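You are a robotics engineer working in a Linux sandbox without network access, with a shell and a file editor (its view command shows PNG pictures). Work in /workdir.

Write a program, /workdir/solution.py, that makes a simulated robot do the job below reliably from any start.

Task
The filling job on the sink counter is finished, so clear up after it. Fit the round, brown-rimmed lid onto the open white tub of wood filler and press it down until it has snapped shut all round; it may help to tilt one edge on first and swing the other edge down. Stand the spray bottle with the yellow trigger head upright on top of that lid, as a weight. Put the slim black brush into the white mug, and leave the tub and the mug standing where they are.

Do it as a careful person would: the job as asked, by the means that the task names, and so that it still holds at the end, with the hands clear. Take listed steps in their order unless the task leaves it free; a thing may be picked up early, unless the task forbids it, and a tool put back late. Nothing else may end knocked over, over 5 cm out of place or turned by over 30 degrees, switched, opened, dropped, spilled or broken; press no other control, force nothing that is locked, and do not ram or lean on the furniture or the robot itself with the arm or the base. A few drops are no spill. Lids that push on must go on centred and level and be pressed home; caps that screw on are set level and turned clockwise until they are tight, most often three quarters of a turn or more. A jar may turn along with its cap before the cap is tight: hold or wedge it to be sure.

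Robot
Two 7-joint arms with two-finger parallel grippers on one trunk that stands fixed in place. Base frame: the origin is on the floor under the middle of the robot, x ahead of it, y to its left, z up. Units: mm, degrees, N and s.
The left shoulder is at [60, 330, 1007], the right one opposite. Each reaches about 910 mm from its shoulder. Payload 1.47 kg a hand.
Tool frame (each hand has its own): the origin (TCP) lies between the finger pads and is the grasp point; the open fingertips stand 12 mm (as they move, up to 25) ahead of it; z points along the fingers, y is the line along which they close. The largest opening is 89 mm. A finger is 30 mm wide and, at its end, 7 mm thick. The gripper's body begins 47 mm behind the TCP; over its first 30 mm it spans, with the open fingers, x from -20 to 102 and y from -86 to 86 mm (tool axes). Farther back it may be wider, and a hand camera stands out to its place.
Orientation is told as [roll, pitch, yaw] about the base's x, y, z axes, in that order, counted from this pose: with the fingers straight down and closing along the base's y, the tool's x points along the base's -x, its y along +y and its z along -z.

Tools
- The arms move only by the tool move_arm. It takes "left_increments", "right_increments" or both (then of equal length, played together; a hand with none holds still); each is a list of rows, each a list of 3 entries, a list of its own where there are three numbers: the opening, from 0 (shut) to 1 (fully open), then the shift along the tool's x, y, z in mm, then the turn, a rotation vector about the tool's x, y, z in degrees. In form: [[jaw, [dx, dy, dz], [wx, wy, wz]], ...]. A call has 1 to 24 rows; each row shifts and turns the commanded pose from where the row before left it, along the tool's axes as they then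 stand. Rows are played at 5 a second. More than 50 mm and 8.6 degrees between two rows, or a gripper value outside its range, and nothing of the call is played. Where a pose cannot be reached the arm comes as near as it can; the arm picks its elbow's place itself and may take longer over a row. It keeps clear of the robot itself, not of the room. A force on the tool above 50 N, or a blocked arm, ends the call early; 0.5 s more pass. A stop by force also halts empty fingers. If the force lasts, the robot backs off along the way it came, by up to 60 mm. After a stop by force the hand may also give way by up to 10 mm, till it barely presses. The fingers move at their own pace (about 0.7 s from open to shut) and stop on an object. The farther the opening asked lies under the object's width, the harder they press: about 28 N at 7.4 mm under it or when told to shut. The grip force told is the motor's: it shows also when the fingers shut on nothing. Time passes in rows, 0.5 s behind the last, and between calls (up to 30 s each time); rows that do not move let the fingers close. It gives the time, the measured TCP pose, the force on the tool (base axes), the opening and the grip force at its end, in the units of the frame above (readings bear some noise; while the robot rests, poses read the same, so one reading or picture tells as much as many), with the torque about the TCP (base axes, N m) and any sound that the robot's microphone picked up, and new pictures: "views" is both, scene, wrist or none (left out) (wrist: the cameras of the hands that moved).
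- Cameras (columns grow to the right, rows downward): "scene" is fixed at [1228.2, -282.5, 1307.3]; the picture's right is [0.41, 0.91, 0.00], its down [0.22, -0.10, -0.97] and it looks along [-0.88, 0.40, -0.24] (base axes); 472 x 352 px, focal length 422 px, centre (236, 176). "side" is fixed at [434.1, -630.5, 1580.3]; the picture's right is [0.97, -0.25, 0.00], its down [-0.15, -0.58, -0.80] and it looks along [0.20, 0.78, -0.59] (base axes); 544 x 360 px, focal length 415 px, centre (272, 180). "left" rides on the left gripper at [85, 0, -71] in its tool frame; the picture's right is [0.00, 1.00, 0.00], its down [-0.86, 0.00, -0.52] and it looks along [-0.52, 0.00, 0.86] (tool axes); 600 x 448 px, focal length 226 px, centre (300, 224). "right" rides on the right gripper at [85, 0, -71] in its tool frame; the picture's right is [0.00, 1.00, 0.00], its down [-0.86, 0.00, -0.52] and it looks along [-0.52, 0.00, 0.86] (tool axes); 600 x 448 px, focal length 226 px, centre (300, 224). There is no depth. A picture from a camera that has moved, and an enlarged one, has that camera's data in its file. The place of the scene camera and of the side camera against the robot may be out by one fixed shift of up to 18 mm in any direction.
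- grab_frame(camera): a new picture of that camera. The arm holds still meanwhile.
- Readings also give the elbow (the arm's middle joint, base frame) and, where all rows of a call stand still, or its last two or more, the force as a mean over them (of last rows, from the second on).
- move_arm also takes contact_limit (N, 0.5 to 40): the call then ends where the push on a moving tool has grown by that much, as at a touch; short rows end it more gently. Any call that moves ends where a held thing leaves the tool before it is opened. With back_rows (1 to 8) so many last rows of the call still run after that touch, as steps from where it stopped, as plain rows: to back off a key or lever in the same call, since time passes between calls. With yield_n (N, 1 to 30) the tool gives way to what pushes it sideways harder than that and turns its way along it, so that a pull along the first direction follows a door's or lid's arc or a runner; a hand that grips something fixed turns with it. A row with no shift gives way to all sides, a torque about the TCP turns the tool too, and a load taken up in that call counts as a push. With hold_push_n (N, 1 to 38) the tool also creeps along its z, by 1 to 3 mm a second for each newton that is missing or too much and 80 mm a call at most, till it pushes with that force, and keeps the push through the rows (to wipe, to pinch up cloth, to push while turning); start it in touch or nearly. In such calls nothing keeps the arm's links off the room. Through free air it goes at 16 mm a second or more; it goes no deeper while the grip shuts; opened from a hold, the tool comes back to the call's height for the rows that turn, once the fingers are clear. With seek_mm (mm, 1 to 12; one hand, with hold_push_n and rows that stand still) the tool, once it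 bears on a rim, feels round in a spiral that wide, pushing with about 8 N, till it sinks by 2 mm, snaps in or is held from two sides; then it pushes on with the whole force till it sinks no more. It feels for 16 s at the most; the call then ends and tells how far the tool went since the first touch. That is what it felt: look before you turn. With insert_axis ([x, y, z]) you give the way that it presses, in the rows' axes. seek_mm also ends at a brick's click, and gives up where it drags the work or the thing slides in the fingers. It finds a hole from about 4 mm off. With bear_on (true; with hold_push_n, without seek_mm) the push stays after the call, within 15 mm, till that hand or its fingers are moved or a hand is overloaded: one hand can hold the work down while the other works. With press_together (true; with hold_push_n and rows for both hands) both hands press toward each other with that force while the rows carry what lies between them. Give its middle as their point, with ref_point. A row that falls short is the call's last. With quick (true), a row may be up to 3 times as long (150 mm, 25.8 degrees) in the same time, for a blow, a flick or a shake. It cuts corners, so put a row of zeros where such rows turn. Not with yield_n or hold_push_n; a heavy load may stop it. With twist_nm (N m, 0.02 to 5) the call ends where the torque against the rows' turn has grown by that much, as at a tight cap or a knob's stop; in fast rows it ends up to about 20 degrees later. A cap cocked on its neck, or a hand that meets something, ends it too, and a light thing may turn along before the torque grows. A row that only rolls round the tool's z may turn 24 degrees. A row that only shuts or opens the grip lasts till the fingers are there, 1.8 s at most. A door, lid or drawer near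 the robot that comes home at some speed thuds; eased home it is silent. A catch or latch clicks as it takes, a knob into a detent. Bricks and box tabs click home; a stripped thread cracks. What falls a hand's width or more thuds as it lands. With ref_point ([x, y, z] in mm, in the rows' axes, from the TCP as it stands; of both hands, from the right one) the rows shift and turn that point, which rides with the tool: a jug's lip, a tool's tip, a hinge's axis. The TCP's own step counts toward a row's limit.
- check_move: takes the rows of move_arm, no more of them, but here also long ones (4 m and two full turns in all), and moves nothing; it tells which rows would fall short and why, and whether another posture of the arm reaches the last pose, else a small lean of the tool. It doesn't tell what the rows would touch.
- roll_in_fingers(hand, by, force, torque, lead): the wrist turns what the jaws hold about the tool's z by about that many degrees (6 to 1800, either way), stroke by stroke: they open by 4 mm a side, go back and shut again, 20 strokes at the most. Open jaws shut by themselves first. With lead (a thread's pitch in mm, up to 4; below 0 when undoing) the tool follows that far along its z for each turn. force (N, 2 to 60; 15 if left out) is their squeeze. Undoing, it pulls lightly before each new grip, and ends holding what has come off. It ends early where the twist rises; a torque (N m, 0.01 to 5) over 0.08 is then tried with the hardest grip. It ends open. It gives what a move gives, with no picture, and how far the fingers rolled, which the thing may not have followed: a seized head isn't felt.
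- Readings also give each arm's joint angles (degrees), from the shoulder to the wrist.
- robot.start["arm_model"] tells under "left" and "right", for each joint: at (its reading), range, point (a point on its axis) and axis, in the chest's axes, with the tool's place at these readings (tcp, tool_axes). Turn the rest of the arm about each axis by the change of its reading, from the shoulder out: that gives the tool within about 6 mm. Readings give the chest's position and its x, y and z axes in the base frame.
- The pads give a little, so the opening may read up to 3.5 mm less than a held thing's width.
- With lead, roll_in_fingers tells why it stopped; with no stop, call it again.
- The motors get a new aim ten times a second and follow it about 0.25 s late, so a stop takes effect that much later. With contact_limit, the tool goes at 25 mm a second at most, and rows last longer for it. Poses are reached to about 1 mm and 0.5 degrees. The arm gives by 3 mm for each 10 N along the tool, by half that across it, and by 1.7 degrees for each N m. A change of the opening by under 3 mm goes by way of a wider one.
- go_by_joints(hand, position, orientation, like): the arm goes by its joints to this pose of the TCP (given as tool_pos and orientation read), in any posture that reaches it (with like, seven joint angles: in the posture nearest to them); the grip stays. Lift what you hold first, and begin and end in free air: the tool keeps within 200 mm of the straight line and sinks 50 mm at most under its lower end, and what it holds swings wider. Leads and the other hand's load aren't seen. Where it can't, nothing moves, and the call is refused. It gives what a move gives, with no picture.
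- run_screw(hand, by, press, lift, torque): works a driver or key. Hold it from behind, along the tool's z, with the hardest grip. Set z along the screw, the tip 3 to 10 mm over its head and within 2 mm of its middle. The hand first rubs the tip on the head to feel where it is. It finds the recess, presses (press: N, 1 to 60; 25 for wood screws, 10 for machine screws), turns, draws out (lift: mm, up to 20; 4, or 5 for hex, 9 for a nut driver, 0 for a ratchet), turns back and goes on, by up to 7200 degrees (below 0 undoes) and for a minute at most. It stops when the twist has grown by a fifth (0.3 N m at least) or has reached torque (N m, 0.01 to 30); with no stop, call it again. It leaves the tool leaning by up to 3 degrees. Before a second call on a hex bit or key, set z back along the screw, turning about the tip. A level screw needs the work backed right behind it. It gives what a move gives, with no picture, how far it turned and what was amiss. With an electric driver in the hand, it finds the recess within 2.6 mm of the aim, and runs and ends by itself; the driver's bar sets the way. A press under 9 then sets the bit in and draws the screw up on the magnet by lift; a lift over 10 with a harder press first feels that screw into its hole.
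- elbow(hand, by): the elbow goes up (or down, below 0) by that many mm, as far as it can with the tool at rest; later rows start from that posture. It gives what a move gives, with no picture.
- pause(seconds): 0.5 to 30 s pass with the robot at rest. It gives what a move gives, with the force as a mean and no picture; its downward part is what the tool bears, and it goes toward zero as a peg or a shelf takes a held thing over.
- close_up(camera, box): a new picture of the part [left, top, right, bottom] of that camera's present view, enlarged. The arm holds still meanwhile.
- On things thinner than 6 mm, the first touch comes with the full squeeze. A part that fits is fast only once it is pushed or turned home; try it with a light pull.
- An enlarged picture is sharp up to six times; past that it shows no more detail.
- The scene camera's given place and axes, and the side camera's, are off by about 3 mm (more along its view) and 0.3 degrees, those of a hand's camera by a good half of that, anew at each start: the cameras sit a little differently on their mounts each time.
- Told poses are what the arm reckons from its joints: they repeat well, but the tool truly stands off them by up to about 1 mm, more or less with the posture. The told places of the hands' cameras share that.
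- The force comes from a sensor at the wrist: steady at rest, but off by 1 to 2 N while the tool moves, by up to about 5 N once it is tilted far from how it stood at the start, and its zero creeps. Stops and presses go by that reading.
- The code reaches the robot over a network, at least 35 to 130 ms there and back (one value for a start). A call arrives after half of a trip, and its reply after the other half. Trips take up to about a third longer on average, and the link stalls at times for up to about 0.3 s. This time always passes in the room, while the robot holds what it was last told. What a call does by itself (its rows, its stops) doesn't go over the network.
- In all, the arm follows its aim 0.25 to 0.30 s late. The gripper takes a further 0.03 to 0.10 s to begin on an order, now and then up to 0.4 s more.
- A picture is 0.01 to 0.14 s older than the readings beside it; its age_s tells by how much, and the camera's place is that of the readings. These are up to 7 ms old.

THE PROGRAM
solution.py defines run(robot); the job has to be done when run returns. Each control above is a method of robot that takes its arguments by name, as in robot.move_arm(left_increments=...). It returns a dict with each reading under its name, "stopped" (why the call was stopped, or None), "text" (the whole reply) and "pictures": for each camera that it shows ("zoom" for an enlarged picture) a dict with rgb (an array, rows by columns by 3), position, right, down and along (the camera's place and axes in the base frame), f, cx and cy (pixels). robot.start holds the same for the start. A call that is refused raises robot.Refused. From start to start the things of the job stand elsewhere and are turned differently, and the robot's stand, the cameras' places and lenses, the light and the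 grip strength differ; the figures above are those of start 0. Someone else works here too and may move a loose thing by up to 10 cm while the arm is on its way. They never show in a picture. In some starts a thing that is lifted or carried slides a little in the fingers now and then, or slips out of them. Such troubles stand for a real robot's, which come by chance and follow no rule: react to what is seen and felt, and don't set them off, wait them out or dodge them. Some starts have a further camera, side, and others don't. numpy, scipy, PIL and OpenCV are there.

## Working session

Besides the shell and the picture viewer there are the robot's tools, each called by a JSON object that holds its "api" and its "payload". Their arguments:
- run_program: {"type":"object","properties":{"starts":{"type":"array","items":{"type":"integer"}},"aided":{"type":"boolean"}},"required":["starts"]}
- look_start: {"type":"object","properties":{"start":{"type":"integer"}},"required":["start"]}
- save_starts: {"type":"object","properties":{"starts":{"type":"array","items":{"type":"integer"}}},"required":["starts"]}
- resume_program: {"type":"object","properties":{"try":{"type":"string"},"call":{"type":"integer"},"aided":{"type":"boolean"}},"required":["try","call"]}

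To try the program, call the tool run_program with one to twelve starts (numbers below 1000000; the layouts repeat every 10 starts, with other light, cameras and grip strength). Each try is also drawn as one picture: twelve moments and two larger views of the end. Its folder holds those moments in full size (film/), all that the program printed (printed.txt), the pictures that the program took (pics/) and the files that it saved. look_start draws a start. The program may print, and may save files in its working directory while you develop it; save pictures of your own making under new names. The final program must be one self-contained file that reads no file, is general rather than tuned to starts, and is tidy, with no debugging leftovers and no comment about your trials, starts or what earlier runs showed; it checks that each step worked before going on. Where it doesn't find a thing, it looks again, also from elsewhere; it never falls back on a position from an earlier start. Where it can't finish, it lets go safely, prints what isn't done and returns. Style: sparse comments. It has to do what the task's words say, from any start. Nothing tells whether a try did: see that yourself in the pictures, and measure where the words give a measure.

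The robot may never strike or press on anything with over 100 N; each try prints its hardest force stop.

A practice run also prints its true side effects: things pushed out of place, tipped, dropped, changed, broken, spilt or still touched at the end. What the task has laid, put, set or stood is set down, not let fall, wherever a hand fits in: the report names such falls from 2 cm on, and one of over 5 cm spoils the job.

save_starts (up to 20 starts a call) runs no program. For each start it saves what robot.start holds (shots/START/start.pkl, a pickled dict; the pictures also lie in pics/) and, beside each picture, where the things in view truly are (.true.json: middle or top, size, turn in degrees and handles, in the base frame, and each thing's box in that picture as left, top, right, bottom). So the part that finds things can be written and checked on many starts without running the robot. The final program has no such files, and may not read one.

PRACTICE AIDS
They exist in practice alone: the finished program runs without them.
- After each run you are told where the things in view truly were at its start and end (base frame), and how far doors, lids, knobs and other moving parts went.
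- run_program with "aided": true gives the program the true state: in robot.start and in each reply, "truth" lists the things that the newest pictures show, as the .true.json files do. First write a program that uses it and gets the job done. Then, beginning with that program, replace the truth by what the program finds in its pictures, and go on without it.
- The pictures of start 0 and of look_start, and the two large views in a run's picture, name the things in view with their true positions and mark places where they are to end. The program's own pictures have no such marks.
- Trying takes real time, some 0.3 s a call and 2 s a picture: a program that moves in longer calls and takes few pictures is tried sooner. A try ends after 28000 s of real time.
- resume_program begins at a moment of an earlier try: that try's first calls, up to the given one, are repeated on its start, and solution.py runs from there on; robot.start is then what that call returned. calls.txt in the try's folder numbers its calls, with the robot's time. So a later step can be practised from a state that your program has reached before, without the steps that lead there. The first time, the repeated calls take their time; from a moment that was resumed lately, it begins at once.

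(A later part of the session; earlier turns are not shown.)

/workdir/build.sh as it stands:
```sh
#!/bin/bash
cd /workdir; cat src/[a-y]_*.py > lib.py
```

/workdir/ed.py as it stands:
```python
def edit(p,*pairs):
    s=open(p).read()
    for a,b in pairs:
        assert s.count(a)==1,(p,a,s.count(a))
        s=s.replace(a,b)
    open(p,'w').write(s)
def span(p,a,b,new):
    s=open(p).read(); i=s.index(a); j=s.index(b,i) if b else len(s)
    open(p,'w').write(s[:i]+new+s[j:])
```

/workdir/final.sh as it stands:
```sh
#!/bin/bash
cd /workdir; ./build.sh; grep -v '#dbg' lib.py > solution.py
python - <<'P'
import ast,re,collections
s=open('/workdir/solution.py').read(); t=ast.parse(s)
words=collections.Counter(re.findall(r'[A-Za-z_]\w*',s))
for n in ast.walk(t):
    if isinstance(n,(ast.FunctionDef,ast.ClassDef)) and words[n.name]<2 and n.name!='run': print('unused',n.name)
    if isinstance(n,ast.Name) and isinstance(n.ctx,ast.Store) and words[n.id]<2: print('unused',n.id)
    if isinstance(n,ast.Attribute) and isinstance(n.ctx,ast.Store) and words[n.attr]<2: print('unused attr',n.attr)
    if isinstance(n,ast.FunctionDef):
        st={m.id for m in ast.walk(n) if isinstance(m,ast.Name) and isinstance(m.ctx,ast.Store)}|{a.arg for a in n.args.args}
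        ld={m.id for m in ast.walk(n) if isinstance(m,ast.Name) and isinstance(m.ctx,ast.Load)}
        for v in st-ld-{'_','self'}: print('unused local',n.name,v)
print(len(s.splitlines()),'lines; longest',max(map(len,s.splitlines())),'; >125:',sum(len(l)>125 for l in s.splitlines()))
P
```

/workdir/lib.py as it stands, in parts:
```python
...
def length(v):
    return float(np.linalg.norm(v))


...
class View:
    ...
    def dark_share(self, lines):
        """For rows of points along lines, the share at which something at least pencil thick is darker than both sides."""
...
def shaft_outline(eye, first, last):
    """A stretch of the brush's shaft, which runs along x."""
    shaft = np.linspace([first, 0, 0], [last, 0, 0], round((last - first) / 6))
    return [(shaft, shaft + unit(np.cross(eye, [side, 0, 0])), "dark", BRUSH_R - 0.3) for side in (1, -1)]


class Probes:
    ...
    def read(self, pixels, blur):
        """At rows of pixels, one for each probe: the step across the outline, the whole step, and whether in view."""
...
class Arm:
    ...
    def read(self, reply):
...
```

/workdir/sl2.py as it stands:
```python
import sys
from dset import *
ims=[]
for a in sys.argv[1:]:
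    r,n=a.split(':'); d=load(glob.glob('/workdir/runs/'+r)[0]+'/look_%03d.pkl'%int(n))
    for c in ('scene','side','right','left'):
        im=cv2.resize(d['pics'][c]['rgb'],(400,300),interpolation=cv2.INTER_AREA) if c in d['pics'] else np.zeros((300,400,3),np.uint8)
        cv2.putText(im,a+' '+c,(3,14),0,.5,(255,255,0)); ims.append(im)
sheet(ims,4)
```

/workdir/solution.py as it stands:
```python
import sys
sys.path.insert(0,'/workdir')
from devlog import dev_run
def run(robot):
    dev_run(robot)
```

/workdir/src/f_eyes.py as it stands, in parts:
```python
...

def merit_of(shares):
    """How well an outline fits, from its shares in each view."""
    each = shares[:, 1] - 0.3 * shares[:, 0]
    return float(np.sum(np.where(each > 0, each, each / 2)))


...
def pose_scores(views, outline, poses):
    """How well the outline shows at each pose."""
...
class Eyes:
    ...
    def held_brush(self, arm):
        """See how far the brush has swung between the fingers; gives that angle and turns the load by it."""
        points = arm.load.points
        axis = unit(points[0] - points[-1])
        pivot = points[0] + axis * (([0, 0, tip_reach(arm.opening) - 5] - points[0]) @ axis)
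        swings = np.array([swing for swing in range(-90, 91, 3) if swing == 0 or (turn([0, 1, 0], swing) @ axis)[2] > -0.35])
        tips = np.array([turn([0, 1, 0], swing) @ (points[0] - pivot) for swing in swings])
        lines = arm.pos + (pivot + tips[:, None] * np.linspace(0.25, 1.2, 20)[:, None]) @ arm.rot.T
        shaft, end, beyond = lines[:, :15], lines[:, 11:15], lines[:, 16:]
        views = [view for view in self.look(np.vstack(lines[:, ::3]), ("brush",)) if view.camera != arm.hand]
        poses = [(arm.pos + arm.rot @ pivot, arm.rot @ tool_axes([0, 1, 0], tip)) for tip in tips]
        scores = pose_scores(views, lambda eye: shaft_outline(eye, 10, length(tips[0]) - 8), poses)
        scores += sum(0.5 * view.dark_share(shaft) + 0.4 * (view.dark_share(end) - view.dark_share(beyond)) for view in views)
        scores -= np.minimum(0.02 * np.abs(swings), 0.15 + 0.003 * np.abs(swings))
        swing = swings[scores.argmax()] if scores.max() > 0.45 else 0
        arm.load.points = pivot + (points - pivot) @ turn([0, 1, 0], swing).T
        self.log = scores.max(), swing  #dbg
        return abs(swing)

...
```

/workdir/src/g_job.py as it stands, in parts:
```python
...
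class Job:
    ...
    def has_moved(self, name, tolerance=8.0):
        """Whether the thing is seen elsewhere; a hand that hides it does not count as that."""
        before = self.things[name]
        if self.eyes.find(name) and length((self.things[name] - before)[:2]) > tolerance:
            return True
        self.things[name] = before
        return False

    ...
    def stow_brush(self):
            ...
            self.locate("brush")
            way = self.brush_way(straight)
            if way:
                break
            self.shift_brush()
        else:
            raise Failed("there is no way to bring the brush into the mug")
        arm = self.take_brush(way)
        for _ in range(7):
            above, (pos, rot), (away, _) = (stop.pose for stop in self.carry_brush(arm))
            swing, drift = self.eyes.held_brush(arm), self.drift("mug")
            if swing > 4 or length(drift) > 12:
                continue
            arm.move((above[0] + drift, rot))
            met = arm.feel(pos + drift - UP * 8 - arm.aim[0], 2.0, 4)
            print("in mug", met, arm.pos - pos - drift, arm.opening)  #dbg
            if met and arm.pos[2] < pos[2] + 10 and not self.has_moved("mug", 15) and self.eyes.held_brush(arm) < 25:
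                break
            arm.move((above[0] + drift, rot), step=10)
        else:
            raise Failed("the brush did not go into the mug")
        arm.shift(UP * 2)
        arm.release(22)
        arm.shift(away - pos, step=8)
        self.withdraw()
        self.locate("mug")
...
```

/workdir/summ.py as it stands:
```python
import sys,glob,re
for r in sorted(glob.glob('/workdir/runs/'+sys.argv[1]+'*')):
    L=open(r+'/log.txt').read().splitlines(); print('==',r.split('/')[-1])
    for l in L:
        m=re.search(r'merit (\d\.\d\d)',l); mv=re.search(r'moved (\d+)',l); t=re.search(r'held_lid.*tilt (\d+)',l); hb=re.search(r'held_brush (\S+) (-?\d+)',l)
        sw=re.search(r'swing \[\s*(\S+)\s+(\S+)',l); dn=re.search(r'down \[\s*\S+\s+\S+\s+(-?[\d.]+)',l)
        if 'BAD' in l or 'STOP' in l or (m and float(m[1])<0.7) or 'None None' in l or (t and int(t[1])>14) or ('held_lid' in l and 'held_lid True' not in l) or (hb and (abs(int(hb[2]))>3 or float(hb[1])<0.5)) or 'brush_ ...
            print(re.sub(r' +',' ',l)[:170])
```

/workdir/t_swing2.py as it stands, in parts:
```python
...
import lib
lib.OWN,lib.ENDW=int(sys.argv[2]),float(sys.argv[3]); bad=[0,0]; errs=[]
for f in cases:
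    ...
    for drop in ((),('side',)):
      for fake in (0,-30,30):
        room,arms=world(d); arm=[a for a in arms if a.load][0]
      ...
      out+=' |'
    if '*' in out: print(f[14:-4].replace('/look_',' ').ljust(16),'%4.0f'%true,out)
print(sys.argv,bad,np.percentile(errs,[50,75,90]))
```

```bash
cd /workdir; grep -n "" runs/053_start73/log.txt | sed -n '48,140p' | cut -c1-175 | sed 's/  */ /g'
```

```text
48: 292s #248 L28 bottle 16 [ 619.3 -169. 1037.1] moved 1 merit 2.26 sc86/100 ri74/100 le84/100 si100/100 err [-0.7 1. -0.9] 0.2s
49: 292s #252 L29 mug 16 [739.1 -50.4 945.1] moved 0 merit 2.03 sc82/89 ri40/50 le90/100 si91/100 err [-0.1 0.6 0.1] 0.1s
50: 292s #256 L30 brush 16 [555.1 36.4 949.8] moved 0 merit 1.44 sc29/47 ri83/100 le93/100 si17/18 err [-0.8 -1.9 -0.2] yaw -0 1.3s
51: 305s #263 L31 brush 16 [556.2 37.2 949.8] moved 1 merit 1.36 sc30/47 ri79/100 le87/100 si18/18 err [ 0.3 -1. -0.2] yaw -0 1.4s
52: 309s #268 L32 brush 16 [556.2 37.2 949.8] moved 0 merit 1.33 sc31/47 ri76/90 le83/93 si15/18 err [ 0.3 -1. -0.2] yaw -1 1.1s
53: 315s #275 L33 brush 16 [556.7 38.3 949.8] moved 1 merit 1.16 sc13/31 ri70/81 le81/95 si18/18 err [ 0.8 0. -0.2] yaw -1 1.1s
54:>> 315s #275 brush (1, 136, 15, 0, -1) left [ 0.1 0.5 -0.1]
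55: STOP 279 stopped in row 8 (left hand): the held thing left the tool; the commanded pose is now the measured one
56:>> 326s #280 the brush slipped out of the fingers
57: 332s #287 L34 tub 16 [ 619.7 -171. 945.1] moved 1 merit 0.72 sc36/44 ri33/40 le43/48 si8/43 err [-1.3 0. 0.1] 0.2s
58: 332s #291 L35 mug 16 [739. -50.5 945.1] moved 0 merit 1.97 sc80/88 ri38/50 le89/100 si90/100 err [-0.3 0.5 0.1] 0.1s
59: 332s #295 L36 bottle 16 [ 619.2 -169.2 1037.1] moved 0 merit 2.24 sc86/100 ri73/100 le84/100 si100/100 err [-0.8 0.8 -0.9] 0.2s
60: 332s #299 L37 mug 16 [738.9 -50.5 945.1] moved 0 merit 2.00 sc83/89 ri39/50 le89/100 si89/100 err [-0.3 0.5 0.1] 0.1s
61: 332s #303 L38 brush_in_mug False 0.15
62: 332s #307 L39 brush 380 [562.9 48. 949.8] moved 112 merit 1.70 sc56/56 ri88/100 le100/100 si3/6 err [-1.1 -1.9 -0.2] yaw 0 12.2s
63: 332s #311 L40 brush 16 [562.4 47.4 949.8] moved 1 merit 1.23 sc35/59 ri82/100 le79/100 si6/9 err [-1.7 -2.5 -0.2] yaw -0 1.3s
64: 358s #318 L41 brush 16 [563.8 48.4 949.8] moved 2 merit 1.20 sc33/59 ri75/100 le86/100 si4/6 err [-0.3 -1.5 -0.2] yaw -0 1.1s
65: 361s #323 L42 brush 16 [564. 48.6 949.8] moved 0 merit 1.14 sc35/59 ri65/90 le83/93 si4/6 err [-0.1 -1.3 -0.2] yaw -0 0.9s
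66: 366s #330 L43 brush 16 [564.4 49.3 949.8] moved 1 merit 1.07 sc21/36 ri65/81 le82/95 si4/6 err [ 0.3 -0.5 -0.2] yaw -1 1.1s
67:>> 366s #330 brush (1, 136, 15, 0, -1) left [-0.6 -0.5 0.1]
68: 378s #338 L44 held_brush 3.36 0 [-1.6 -7.6 1.3]
69: 378s #342 L45 mug 16 [740.1 -50.2 945.1] moved 1 merit 1.39 sc85/89 ri38/50 le0/5 si88/100 err [0.9 0.8 0.1] 0.1s
70:>> 387s #345 in mug True [-0.3 1.2 2.1] 9.4
71: 387s #349 L46 mug 16 [738.9 -50.9 945.1] moved 1 merit 1.26 sc81/89 ri35/50 le2/5 si77/88 err [-0.3 0.1 0.1] 0.1s
72: 387s #353 L47 held_brush 1.61 63 [-37.8 -6.9 -34.1]
73: 395s #359 L48 held_brush 2.62 -63 [ 2.8 -6.8 4.2]
74: 395s #363 L49 mug 16 [738.6 -51. 945.1] moved 2 merit 1.81 sc82/89 ri40/50 le68/98 si90/100 err [-0.6 -0.1 0.1] 0.1s
75: 399s #368 L50 held_brush 3.38 0 [ 1.2 -6.7 4.2]
76: 399s #372 L51 mug 16 [739.7 -50.3 945.1] moved 1 merit 1.40 sc80/88 ri41/50 le0/2 si90/100 err [0.5 0.6 0.1] 0.1s
77:>> 408s #375 in mug True [-1.6 2.7 0.7] 9.4
78: 408s #379 L52 mug 16 [738.6 -50.5 945.1] moved 1 merit 1.24 sc77/88 ri37/50 le1/4 si78/94 err [0.4 0.4 0.1] 0.1s
79: 408s #383 L53 held_brush 1.65 60 [-34. -5.8 -32.5]
80: 417s #389 L54 held_brush 2.62 -60 [ 3. -6.4 4.8]
81: 417s #393 L55 mug 16 [738. -51.2 945.1] moved 2 merit 1.72 sc80/88 ri41/50 le57/80 si89/100 err [-0.2 -0.2 0.1] 0.1s
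82: 422s #398 L56 held_brush 3.44 0 [ 2.5 -7.5 3.6]
83: 422s #402 L57 mug 16 [739. -50.3 945.1] moved 1 merit 1.37 sc82/88 ri38/50 le0/4 si87/100 err [0.8 0.7 0.1] 0.1s
84:>> 431s #405 in mug True [-0.9 3.3 1.5] 9.4
85: 431s #409 L58 mug 16 [738.7 -50.5 945.1] moved 0 merit 1.23 sc78/88 ri34/50 le1/4 si79/94 err [0.5 0.5 0.1] 0.1s
86: 431s #413 L59 held_brush 1.85 75 [-46.2 -7.4 -31.8]
87:>> 439s #415 no free way to the mug
88: 454s #427 L60 tub 16 [ 619.9 -171.1 945.1] moved 0 merit 0.74 sc37/44 ri34/40 le44/48 si9/45 err [-1.1 -0.1 0.1] 0.2s
89: 454s #431 L61 mug 16 [737.6 -50.7 945.1] moved 1 merit 2.01 sc82/88 ri40/50 le89/100 si90/100 err [-0.6 0.3 0.1] 0.1s
90: 454s #435 L62 bottle 16 [ 619.3 -169.3 1037.1] moved 0 merit 2.20 sc87/100 ri71/100 le81/100 si100/100 err [-0.7 0.7 -0.9] 0.2s
91: 454s #439 L63 mug 16 [737.7 -50.6 945.1] moved 0 merit 2.02 sc83/88 ri39/50 le88/100 si91/100 err [-0.5 0.4 0.1] 0.1s
92: 454s #443 L64 brush_in_mug False 0.11
93: 454s #447 L65 brush 380 [564.1 48. 949.8] moved 112 merit 1.75 sc56/56 ri93/100 le100/100 si2/2 err [-0.9 -1.9 -0.2] yaw 0 10.3s
94: 454s #451 L66 brush 16 [563.6 47.2 949.8] moved 1 merit 1.22 sc34/59 ri85/100 le79/100 si2/6 err [-1.5 -2.7 -0.2] yaw -1 0.9s
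95: 478s #458 L67 brush 16 [565. 48.3 949.8] moved 2 merit 1.23 sc35/59 ri76/100 le85/100 si4/4 err [-0.1 -1.6 -0.2] yaw -1 1.0s
96: 482s #463 L68 brush 16 [565.1 48.4 949.8] moved 0 merit 1.15 sc35/59 ri69/90 le78/90 si4/4 err [-0. -1.5 -0.2] yaw -1 0.9s
97: 488s #470 L69 brush 16 [565.8 49.3 949.8] moved 1 merit 1.00 sc25/40 ri60/81 le78/93 si2/2 err [ 0.7 -0.5 -0.2] yaw -1 1.1s
98:>> 488s #470 brush (1, 136, 15, 0, -1) left [ 0. -0.5 0.2]
99: 500s #478 L70 held_brush 3.45 0 [-1.3 -7.1 0.8]
100: 500s #482 L71 mug 16 [738.8 -50.2 945.1] moved 1 merit 1.38 sc80/88 ri40/50 le0/5 si88/100 err [0.6 0.7 0.1] 0.1s
101:>> 508s #485 in mug True [-0.1 1.9 1.9] 9.4
102: 508s #489 L72 mug 16 [737.9 -50.8 945.1] moved 1 merit 1.26 sc79/88 ri34/50 le3/5 si78/89 err [0.7 0.2 0.1] 0.1s
103: 508s #493 L73 held_brush 1.66 60 [-35. -7.1 -33.4]
104: 517s #499 L74 held_brush 2.76 -54 [ 1.7 -6.9 2.4]
105: 517s #503 L75 mug 16 [737. -51.2 945.1] moved 2 merit 1.79 sc81/88 ri40/50 le62/80 si90/100 err [-0.2 -0.3 0.1] 0.1s
106: 522s #508 L76 held_brush 3.37 0 [ 0.5 -7.3 3. ]
107: 522s #512 L77 mug 16 [739. -50.2 945.1] moved 2 merit 1.34 sc80/88 ri37/50 le1/8 si88/100 err [1.8 0.7 0.1] 0.1s
108:>> 531s #515 in mug True [1.2 2.1 2.9] 9.4
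109: 531s #519 L78 mug 16 [737.1 -51.2 945.1] moved 2 merit 1.29 sc78/88 ri37/50 le2/5 si82/96 err [-0.1 -0.2 0.1] 0.2s
110: 531s #523 L79 held_brush 1.85 75 [-51.1 -7.5 -27.3]
111: 543s #529 L80 held_brush 1.43 -69 [ 0.4 -6. -0.5]
112: 543s #533 L81 mug 16 [736.8 -50.5 945.1] moved 2 merit 1.95 sc84/88 ri42/50 le82/100 si85/100 err [-0.4 0.5 0.1] 0.1s
113: 550s #538 L82 held_brush 3.32 0 [ 1.3 -5.9 2.5]
114: 550s #542 L83 mug 16 [736.5 -51.1 945.1] moved 1 merit 1.37 sc82/88 ri40/50 le1/6 si86/100 err [-0.7 -0.1 0.1] 0.1s
115:>> 559s #545 in mug True [-1.5 4.1 1.4] 9.4
116: 559s #549 L84 mug 16 [736.2 -52. 945.1] moved 1 merit 1.41 sc78/88 ri36/50 le17/24 si87/100 err [-1. -0. 0.1] 0.2s
117: 559s #553 L85 held_brush 1.44 57 [-39.3 -6.1 -25. ]
118: 569s #559 L86 held_brush 2.40 -57 [ 2. -6.7 2.6]
119: 569s #563 L87 mug 16 [736.8 -51.5 945.1] moved 0 merit 1.83 sc82/88 ri41/50 le66/100 si93/100 err [-0.4 0.5 0.1] 0.1s
120: 575s #568 L88 held_brush 3.35 0 [ 1.1 -7.2 3.1]
121: 575s #572 L89 mug 16 [736.3 -51.7 945.1] moved 0 merit 1.39 sc81/88 ri40/50 le2/8 si88/100 err [-0.9 0.3 0.1] 0.2s
122:>> 584s #575 in mug True [-1.8 4.7 0.4] 9.4
123: 584s #579 L90 mug 16 [736.6 -51.9 945.1] moved 0 merit 1.32 sc78/88 ri35/50 le8/14 si85/100 err [0.3 0.1 0.1] 0.1s
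124: 584s #583 L91 held_brush 1.51 63 [-44.4 -6.7 -25.6]
125:>> 588s #584 the brush did not go into the mug
126: 602s #596 L92 tub 16 [ 619.7 -171.3 945.1] moved 0 merit 0.56 sc26/62 ri33/40 le42/48 si10/46 err [-1.3 -0.3 0.1] 0.1s
127: 602s #600 L93 mug 16 None None 0.0s
128: 602s #604 L94 mug 130 [ 626.3 -181.7 945.1] moved 170 merit 0.00 sc0/0 ri0/0 le0/0 si0/0 err [ -34.3 -145.1 34.1] tilt 88 0.4s
129: 602s #608 L95 bottle 16 [ 619.3 -169.4 1037.1] moved 0 merit 2.20 sc87/100 ri71/100 le81/100 si100/100 err [-0.7 0.6 -0.9] 0.2s
130: 602s #612 L96 mug 16 None None 0.0s
131: 602s #616 L97 mug 130 [ 605.8 -167.6 945.1] moved 175 merit 0.02 sc0/0 ri0/0 le0/0 si2/2 err [ -54.8 -131. 34.1] tilt 88 0.3s
132: 602s #620 L98 mug 16 None None 0.0s
133: 602s #624 L99 mug 380 [ 623.8 -182. 945.1] moved 162 merit 0.00 sc0/0 ri0/0 le0/0 si0/0 err [ -36.8 -145.4 34.1] tilt 88 0.5s
134: 609s #629 L100 mug 16 None None 0.0s
135: 609s #633 L101 mug 380 [ 623.8 -158. 945.1] moved 144 merit 0.00 sc0/0 ri0/0 le0/0 si0/0 err [ -36.8 -121.4 34.1] tilt 88 0.6s
136: 615s #639 L102 mug 16 None None 0.0s
137: 615s #643 L103 mug 380 [ 615.8 -182. 945.1] moved 157 merit 0.00 sc0/0 ri0/0 le0/0 si0/0 err [ -44.8 -145.4 34.1] tilt 88 0.6s
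138: 621s #649 L104 mug 16 None None 0.0s
139: 621s #653 L105 mug 380 [ 623.8 -158. 945.1] moved 144 merit 0.00 sc0/0 ri0/0 le0/0 si0/0 err [ -36.8 -121.4 34.1] tilt 88 0.6s
140: 629s #660 L106 mug 16 None None 0.0s
```

View /workdir/runs/053_start73/film.png

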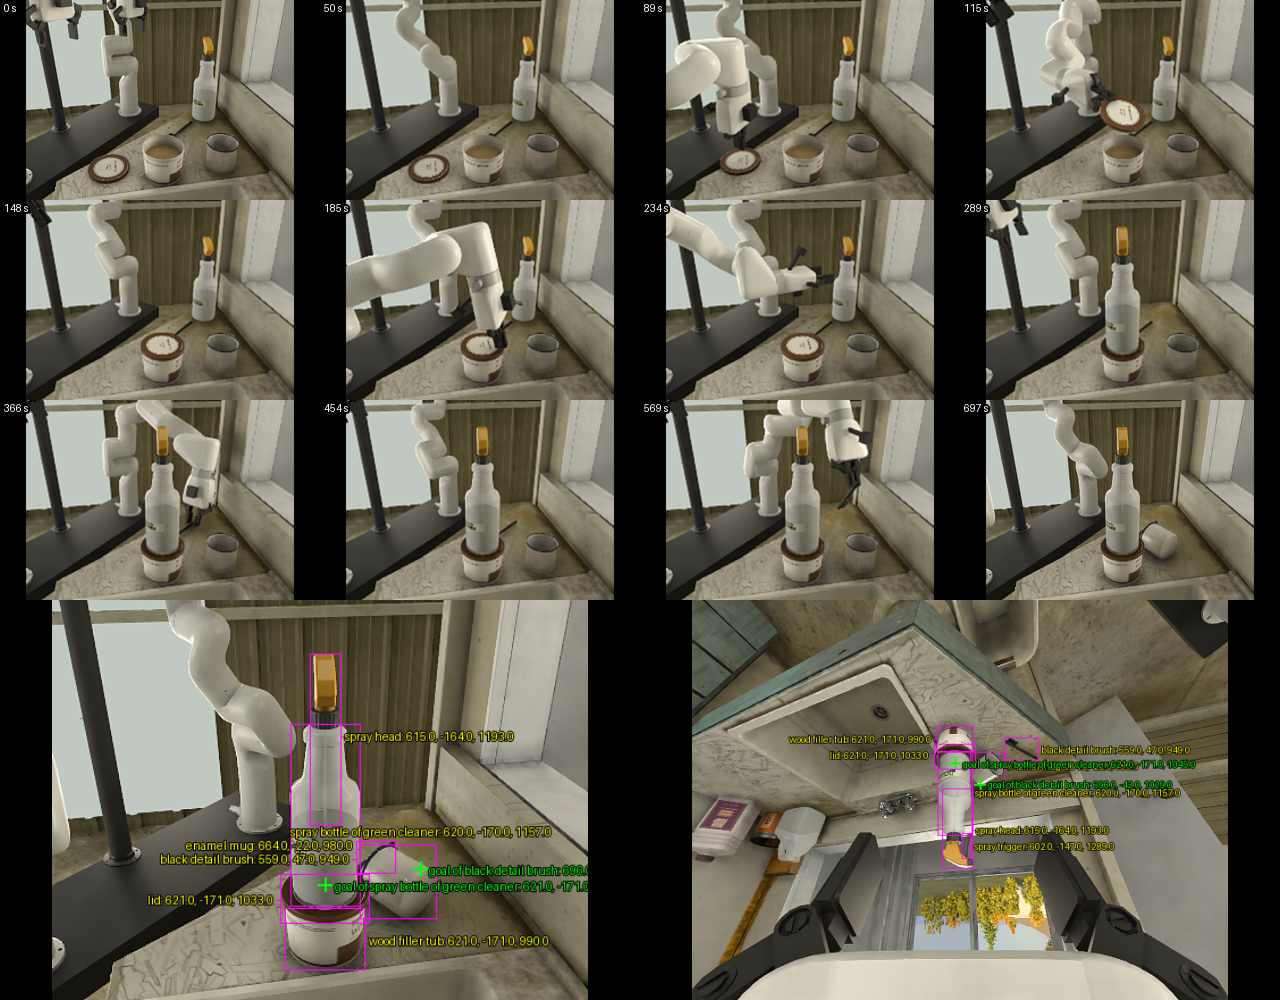

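```bash
cd /workdir && python sl2.py 053_start73:47 053_start73:48 053_start56:$(grep held_brush runs/053_start56/log.txt | tail -1 | sed 's/.* L\([0-9]*\) .*/\1/'); for r in runs/053*; do echo $r; grep -E "held_brush|in mug|brush_in_mug" $r/log.txt | head -12 | cut -c1-100; done
```

```text
runs/053_start101
  346s #290 L34 held_brush 3.78 0 [-1.2 -6.7  3.2]
>> 356s #297 in mug True [-1.  -1.9 -0.1] 9.3
  356s #304 L37 held_brush 0.21 0 [-1.3 -6.6  1.6]
  369s #319 L39 brush_in_mug True 0.99
runs/053_start105
  348s #309 L36 held_brush 2.74 0 [-3.1 -6.5  0.5]
>> 357s #315 in mug True [ 2.  -1.5  0.5] 8.8
  357s #322 L39 held_brush 0.06 0 [-2.6 -5.8 -0. ]
  374s #341 L41 brush_in_mug True 0.81
runs/053_start56
  353s #330 L42 brush_in_mug False 0.22
  404s #365 L48 held_brush 1.32 3 [-5.3 -6.6 -5.2]
>> 412s #371 in mug True [-2.5  0.4  1.5] 9.2
  412s #377 L51 held_brush 0.08 0 [-4.4 -6.5 -5.1]
  426s #393 L53 brush_in_mug True 1.00
runs/053_start69
  374s #344 L46 held_brush 2.56 0 [0.5 5.8 1. ]
>> 383s #351 in mug True [ 0.7  1.1 -1. ] 9.2
  383s #358 L49 held_brush 0.00 0 [ 1.4  6.5 -0.7]
  397s #374 L51 brush_in_mug True 0.53
runs/053_start70
  388s #336 L41 held_brush 2.85 -3 [-1.2 -7.5 -1.4]
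>> 397s #343 in mug True [ 0.   0.9 -2. ] 9.3
  397s #349 L44 held_brush 0.00 0 [-1.7 -7.2 -1.3]
  411s #366 L46 brush_in_mug True 1.00
runs/053_start71
  404s #373 L48 held_brush 2.56 0 [-0.6 -5.9  1.8]
>> 413s #380 in mug True [ 1.4 -1.8 -0.9] 9.2
  413s #388 L51 held_brush 0.11 0 [-0.4 -5.9  0.7]
  425s #403 L53 brush_in_mug True 0.86
runs/053_start72
  424s #373 L57 held_brush 2.35 0 [3.4 4.2 0.5]
>> 432s #379 in mug True [ 0.4 -0.1 -2.4] 9.2
  432s #385 L60 held_brush 0.40 0 [3.2 5.1 0.1]
  446s #400 L62 brush_in_mug True 1.00
runs/053_start73
  332s #303 L38 brush_in_mug False 0.15
  378s #338 L44 held_brush 3.36 0 [-1.6 -7.6  1.3]
>> 387s #345 in mug True [-0.3  1.2  2.1] 9.4
  387s #353 L47 held_brush 1.61 63 [-37.8  -6.9 -34.1]
  395s #359 L48 held_brush 2.62 -63 [ 2.8 -6.8  4.2]
  399s #368 L50 held_brush 3.38 0 [ 1.2 -6.7  4.2]
>> 408s #375 in mug True [-1.6  2.7  0.7] 9.4
  408s #383 L53 held_brush 1.65 60 [-34.   -5.8 -32.5]
  417s #389 L54 held_brush 2.62 -60 [ 3.  -6.4  4.8]
  422s #398 L56 held_brush 3.44 0 [ 2.5 -7.5  3.6]
>> 431s #405 in mug True [-0.9  3.3  1.5] 9.4
  431s #413 L59 held_brush 1.85 75 [-46.2  -7.4 -31.8]
runs/053_start74
  335s #258 L39 held_brush 2.36 0 [ 3.6  7.6 -0.9]
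>> 344s #264 in mug True [-0.4 -0.6 -4.3] 9.2
  344s #269 L42 held_brush 0.00 0 [ 3.7  7.8 -0.9]
  358s #284 L44 brush_in_mug True 0.98
runs/053_start75
  357s #275 L38 held_brush 1.04 0 [-3.1 -5.8 -2.1]
>> 366s #280 in mug True [ 2.2 -1.1  0.8] 8.7
  366s #291 L43 held_brush 0.00 0 [-3.9 -5.9 -1.6]
  386s #307 L45 brush_in_mug True 0.97
runs/053_start76
  347s #301 L36 held_brush 1.46 0 [0.6 5.8 0.1]
>> 356s #308 in mug True [ 1.5 -0.8 -2.7] 9.0
  356s #320 L41 held_brush 0.07 0 [1.  6.6 0.3]
  370s #336 L43 brush_in_mug True 0.90
runs/053_start77
  363s #290 L36 held_brush 3.99 0 [2.1 6.8 2.4]
>> 372s #297 in mug True [-0.4 -1.2  1.2] 9.4
  372s #305 L39 held_brush 0.14 0 [1.7 6.6 2.3]
  384s #320 L41 brush_in_mug True 0.89
```

View /workdir/pics/m.png

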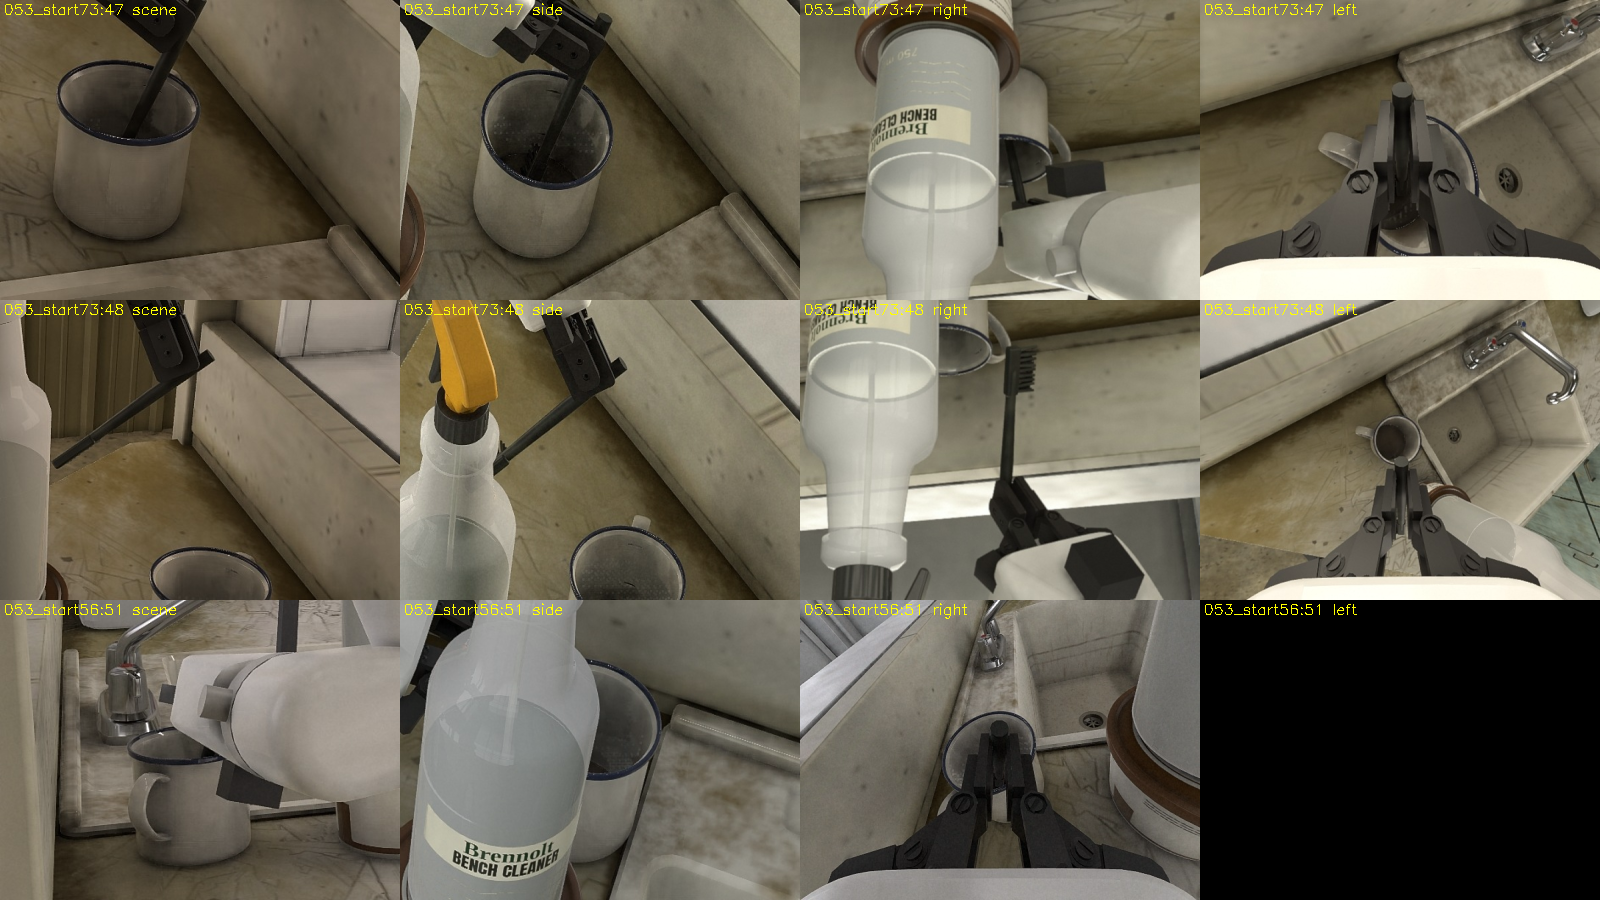

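```bash
cd /workdir && python - <<'E'
from ed import *
span('src/f_eyes.py','        scores = pose_scores(views, lambda eye: shaft','        swing = swings[scores','''        scores = -np.minimum(0.02 * np.abs(swings), 0.15 + 0.003 * np.abs(swings))
        for view in views:
            edges = pose_scores([view], lambda eye: shaft_outline(eye, 10, length(tips[0]) - 8), poses)
            support = edges + 0.5 * view.dark_share(shaft) + 0.4 * view.dark_share(end)
            scores += support - np.maximum(support, 0.4) * view.dark_share(beyond) * ENDW  # a line that runs on is not the brush
''')
edit('src/f_eyes.py',('def merit_of','ENDW = 0.8\n\n\ndef merit_of'))
edit('src/g_job.py',('''        for _ in range(7):
            above, (pos, rot), (away, _)''','''        for attempt in range(7):
            above, (pos, rot), (away, _)'''),
('''            if met and arm.pos[2] < pos[2] + 10 and not self.has_moved("mug", 15) and self.eyes.held_brush(arm) < 25:
''','''            if met and arm.pos[2] < pos[2] + 6 + 2 * attempt and not self.has_moved("mug", 15):
'''))
s=open('t_swing2.py').read()
s=s.replace("lib.OWN,lib.ENDW=int(sys.argv[2]),float(sys.argv[3])","lib.ENDW=float(sys.argv[2])").replace("    out=''\n","    out=''; low=max(a['pos'][2] for a in d['arms'].values() if a['load'])<1110\n    if '053_start73' in f and int(f[-7:-4])>48: continue\n").replace("for fake in (0,-30,30)","for fake in ((0,) if low else (0,-30,30))").replace("    if '*' in out: print(","    if '*' in out: print('LOW' if low else '   ',")
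open('t_swing2.py','w').write(s)
E
./build.sh; export OMP_NUM_THREADS=1; (python t_swing2.py '*' 0.5 > o1.txt & python t_swing2.py '*' 1.0 > o2.txt; wait); cat o1.txt o2.txt
```

```text
    035_start10 043    -6     0 4.35     3 4.08     6 4.12* |    0 2.99     3 2.71    -3 2.73  |
    035_start36 040    -0     0 2.66     3 2.38     3 2.44  |    3 1.11    30 1.11*   -3 1.00  |
    036_start48 035    -3    -3 2.05    -6 1.87    -6 1.76  |    0 0.68    -6 0.45   -21 0.56* |
    051_start56 124    76    66 0.70    66 0.80   -30 0.26* |    0 0.44*   57 0.54*  -30 0.32* |
    051_start64 130    -7     0 1.26    -3 1.00   -78 1.19* |    0 1.26    -3 1.00   -78 1.19* |
    051_start65 129     2     0 2.88    -9 3.11*   -6 2.72  |   -6 2.67    -3 2.64    -6 2.51  |
    053_start56 048    -5     3 1.38     6 1.05*    3 1.07  |    0 1.19     0 0.93    -6 1.01  |
LOW 053_start73 047    -0    63 1.06* |    0 0.31  |
['t_swing2.py', '*', '0.5'] [np.int64(3), np.int64(6)] [2.1 3.7 5.8]
    035_start10 043    -6     0 4.07     3 3.79     6 3.94* |    0 2.90     3 2.60    -3 2.73  |
    035_start36 040    -0     3 2.56     3 2.38     3 2.44  |    3 1.11    30 1.11*   -3 0.99  |
    036_start44 039    -3    -3 2.38    -3 2.23     9 2.31* |   -3 1.53    -3 1.34    -3 1.32  |
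    036_start48 035    -3    -6 2.00    -6 1.87    -6 1.67  |   -6 0.62    -6 0.45   -21 0.56* |
    051_start56 124    76    75 0.54    75 0.61   -30 0.15* |    0 0.33*   30 0.43*  -30 0.22* |
    051_start64 130    -7    -6 1.14    -9 0.97   -78 1.16* |   -6 1.14    -9 0.97   -78 1.16* |
    051_start65 129     2    -6 2.88    -9 3.11*   -6 2.72  |   -6 2.67    -3 2.64    -6 2.51  |
LOW 053_start73 047    -0    66 0.89* |    0 0.19  |
['t_swing2.py', '*', '1.0'] [np.int64(3), np.int64(6)] [2.1 3.7 5.5]
```

```bash
cd /workdir && python - <<'E'
from ed import *
edit('src/f_eyes.py',('ENDW = 0.8\n\n\n',''),('''            scores += support - np.maximum(support, 0.4) * view.dark_share(beyond) * ENDW  # a line that runs on is not the brush
''','''            scores += support - 0.6 * np.maximum(support, 0.5) * view.dark_share(beyond)  # the brush does not run on
'''))
E
./build.sh; python summ.py 053 | grep -v "tub 16" | awk '/== 053_start73/{s=1} /== 053_start74/{s=0} !s'; grep -B4 "did not come\|was moved" runs/053_start{69,71,72}/log.txt | cut -c1-200
```

```text
== 053_start101
 295s #240 L26 lid 16 [ 680.1 -172.2 1027.3] moved 1 merit 0.60 sc48/74 ri0/6 le65/100 err [-3.9 1.8 -1. ] 0.4s
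 356s #304 L37 held_brush 0.21 0 [-1.3 -6.6 1.6]
== 053_start105
>> 269s #231 swing [11.1 6.4 0. ] True 48.8
 357s #322 L39 held_brush 0.06 0 [-2.6 -5.8 -0. ]
== 053_start56
 126s #112 L18 held_lid True [ -0.1 0.2 64.2 19.4 656.6 -139.6] sc64/64,89/100 ri42/56,42/51 le60/64,66/66 si52/77,78/100 rel err [-0.7 0. -0.4] true rel [ -1. -2. 190.] 
 128s #117 L19 held_lid True [ 0.5 0.1 64.4 19.3 656.7 -139.6] sc60/60,91/97 ri60/69,43/51 le57/60,82/96 si44/77,54/90 rel err [-0.6 -0. 0. ] true rel [ -3. 0. 125.] tilt
>> 264s #233 swing [-7.6 -9.8 0. ] True 50.7
>> 271s #239 swing [-7.5 -8.2 0. ] True 49.6
 STOP 306 stopped in row 9 (left hand): the held thing left the tool; the commanded pose is now the measured one
>> 347s #307 the brush slipped out of the fingers
 353s #330 L42 brush_in_mug False 0.22
 412s #377 L51 held_brush 0.08 0 [-4.4 -6.5 -5.1]
== 053_start69
>> 257s #221 swing [ -2.9 -15.3 0. ] True 50.4
>> 263s #225 swing [3.4 9.6 0. ] True 50.4
 312s #276 L33 brush 16 None None 1.3s
>> 312s #284 the brush was moved
 348s #328 L43 brush 16 [568.8 -61.2 957.7] moved 1 merit 1.31 sc69/100 ri44/65 le92/100 si6/6 err [-1.6 2.3 7.7] BAD yaw 1 1.0s
 383s #358 L49 held_brush 0.00 0 [ 1.4 6.5 -0.7]
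== 053_start70
>> 310s #261 swing [6.6 6. 0. ] True 48.4
>> 318s #267 swing [6.7 6.3 0. ] True 48.4
 397s #349 L44 held_brush 0.00 0 [-1.7 -7.2 -1.3]
== 053_start71
>> 324s #276 down [ 0. -0.6 17.1]
>> 365s #323 the brush did not come between the fingers
 413s #388 L51 held_brush 0.11 0 [-0.4 -5.9 0.7]
== 053_start72
>> NO SIDE
>> 253s #201 swing [-12.3 0.5 0. ] True 42.8
>> 253s #201 the bottle has slid in the fingers
 338s #290 L40 lid 16 [ 664.1 -131.3 1027.3] moved 2 merit 0.63 sc44/75 ri0/1 le70/100 err [ 0.1 -5.3 -1. ] 0.2s
>> 386s #330 the brush did not come between the fingers
 432s #385 L60 held_brush 0.40 0 [3.2 5.1 0.1]
== 053_start74
>> NO SIDE
>> 259s #194 swing [13.1 1.6 0. ] True 50.8
>> 262s #196 swing [11.3 1.6 0. ] True 50.8
>> 264s #198 swing [9.4 3.2 0. ] True 50.8
 280s #212 L30 lid 16 [ 419.8 -569.3 1027.2] moved 2 merit 0.68 sc52/74 ri0/6 le68/100 err [-0.2 -1.3 -2.1] 0.2s
 344s #269 L42 held_brush 0.00 0 [ 3.7 7.8 -0.9]
== 053_start75
>> NO SIDE
 128s #96 L18 held_lid True [ 0.5 0.3 65.1 21.3 664.2 -139.1] sc81/100,94/100 ri37/52,40/55 le70/72,64/66 rel err [-0.4 -0.1 -0.8] true rel [ 0. 1. 190.] tilt 21
 130s #100 L19 held_lid True [ 1.4 -0.9 64.5 21.2 663.6 -138.8] sc87/100,78/100 ri50/59,37/44 le66/68,79/98 rel err [ 0.1 -0.2 -0.9] true rel [ -4. 0. 128.] tilt 21
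 305s #230 L30 lid 16 [ 660.2 -132.7 1027.4] moved 3 merit 0.63 sc46/74 ri0/9 le70/100 err [-0.8 5.3 -0.9] 0.3s
 345s #268 L37 brush 16 [552.7 44.1 949.6] moved 1 merit 0.66 sc7/11 ri56/77 le50/72 err [ 0.6 0.6 -0.4] yaw 1 0.9s
 357s #277 L39 mug 16 [769.3 -38.6 944.9] moved 3 merit 0.69 sc72/86 ri33/36 err [ 1.5 -0.6 -0.1] 0.1s
 366s #283 L40 mug 16 [769.2 -38.7 944.9] moved 0 merit 0.54 sc60/73 ri24/28 le0/0 err [ 1.5 -0.7 -0.1] 0.1s
 366s #286 L41 mug 130 [769.5 -38.8 944.9] moved 0 merit 0.63 sc71/86 ri25/26 le0/0 err [ 1.7 -0.8 -0.1] 0.2s
 366s #289 L42 mug 16 [769.4 -38.7 944.9] moved 0 merit 0.55 sc60/73 ri25/28 le0/0 err [ 1.6 -0.7 -0.1] 0.1s
 366s #291 L43 held_brush 0.00 0 [-3.9 -5.9 -1.6]
== 053_start76
 356s #311 L38 mug 16 [774.9 -46.2 946.5] moved 2 merit 0.54 sc56/68 le18/85 si34/44 err [1.2 0.6 1.5] 0.1s
 356s #315 L39 mug 130 [773.1 -45. 946.5] moved 0 merit 0.63 sc61/77 ri8/8 le20/82 si34/44 err [-0.5 1.7 1.5] 0.3s
 356s #318 L40 mug 16 [774.7 -46. 946.5] moved 2 merit 0.52 sc56/68 le15/85 si33/44 err [1.1 0.8 1.5] 0.1s
 356s #320 L41 held_brush 0.07 0 [1. 6.6 0.3]
== 053_start77
 43s #26 L3 bottle 16 [689.5 172. 949.4] moved 1 merit 1.55 sc77/100 ri60/100 le68/100 si69/100 err [-5.5 -3. 4.4] BAD 0.2s
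>> 274s #216 swing [6. 7.5 0. ] True 50.7
>> 278s #218 swing [6.4 6.3 0. ] True 50.7
>> 280s #220 swing [ 8.6 10.1 0. ] True 50.7
>> 283s #222 swing [ 8.8 12.3 0. ] True 50.7
 372s #305 L39 held_brush 0.14 0 [1.7 6.6 2.3]
runs/053_start69/log.txt-  298s #268 L32 brush 16 [561.1  19.1 949.2] moved 1 merit 1.94 sc88/100 ri93/100 le75/100 si56/100 err [-1.2  0.4 -0.8] yaw 1 0.4s
runs/053_start69/log.txt-  312s #276 L33 brush 16 None None  1.3s
runs/053_start69/log.txt-  312s #280 L34 brush 130 [570.4 -62.4 949.2] moved 82 merit 1.71 sc92/100 ri61/81 le54/72 si59/65 err [-0.   1.1 -0.8] yaw 0 4.8s
runs/053_start69/log.txt-  312s #284 L35 brush 16 [570.6 -62.8 949.2] moved 0 merit 1.47 sc88/100 ri52/81 le56/72 si45/65 err [ 0.2  0.7 -0.8] yaw 1 1.0s
runs/053_start69/log.txt:>> 312s #284 the brush was moved
--
runs/053_start71/log.txt-  353s #309 L36 brush 16 [564.1 -24.8 949.3] moved 1 merit 1.85 sc65/100 ri88/100 le84/100 si56/68 err [ 0.7  1.5 -0.7] yaw 1 0.4s
runs/053_start71/log.txt-  356s #314 L37 brush 16 [569.7 -38.3 957.8] moved 15 merit -0.08 sc16/81 ri18/76 le16/75 si15/47 err [-48.7 -91.3   7.8] yaw 178 1.3s
runs/053_start71/log.txt-  356s #318 L38 brush 130 [618.1  54.7 949.3] moved 96 merit 1.89 sc56/56 ri81/88 le84/100 si59/59 err [-0.3  1.7 -0.7] yaw 1 4.4s
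runs/053_start71/log.txt-  356s #322 L39 brush 16 [618.7  54.6 949.3] moved 1 merit 1.47 sc34/61 ri68/86 le80/100 si55/59 err [ 0.3  1.6 -0.7] yaw 1 1.0s
runs/053_start71/log.txt:>> 365s #323 the brush did not come between the fingers
--
runs/053_start72/log.txt-  368s #319 L45 brush 16 [559.2  41.6 949.5] moved 1 merit 1.46 sc44/56 ri88/100 le86/86 err [-0.8 -0.2 -0.5] yaw 1 0.8s
runs/053_start72/log.txt-  371s #323 L46 brush 16 [569.   56.  949.5] moved 17 merit -0.01 sc2/9 ri15/45 le18/79 err [-17.1 101.3  -0.5] yaw -159 0.8s
runs/053_start72/log.txt-  371s #326 L47 brush 130 [585.2 -45.8 949.5] moved 91 merit 0.74 sc31/45 ri67/72 le23/40 err [-0.9 -0.5 -0.5] yaw 1 11.1s
runs/053_start72/log.txt-  371s #329 L48 brush 16 [585.2 -46.1 949.5] moved 0 merit 0.70 sc28/40 ri65/72 le22/40 err [-0.9 -0.8 -0.5] yaw 1 1.1s
runs/053_start72/log.txt:>> 386s #330 the brush did not come between the fingers
```

```bash
cd /workdir && ./final.sh && cp -r src src_bak4
```

```text
1961 lines; longest 134 ; >125: 16
```

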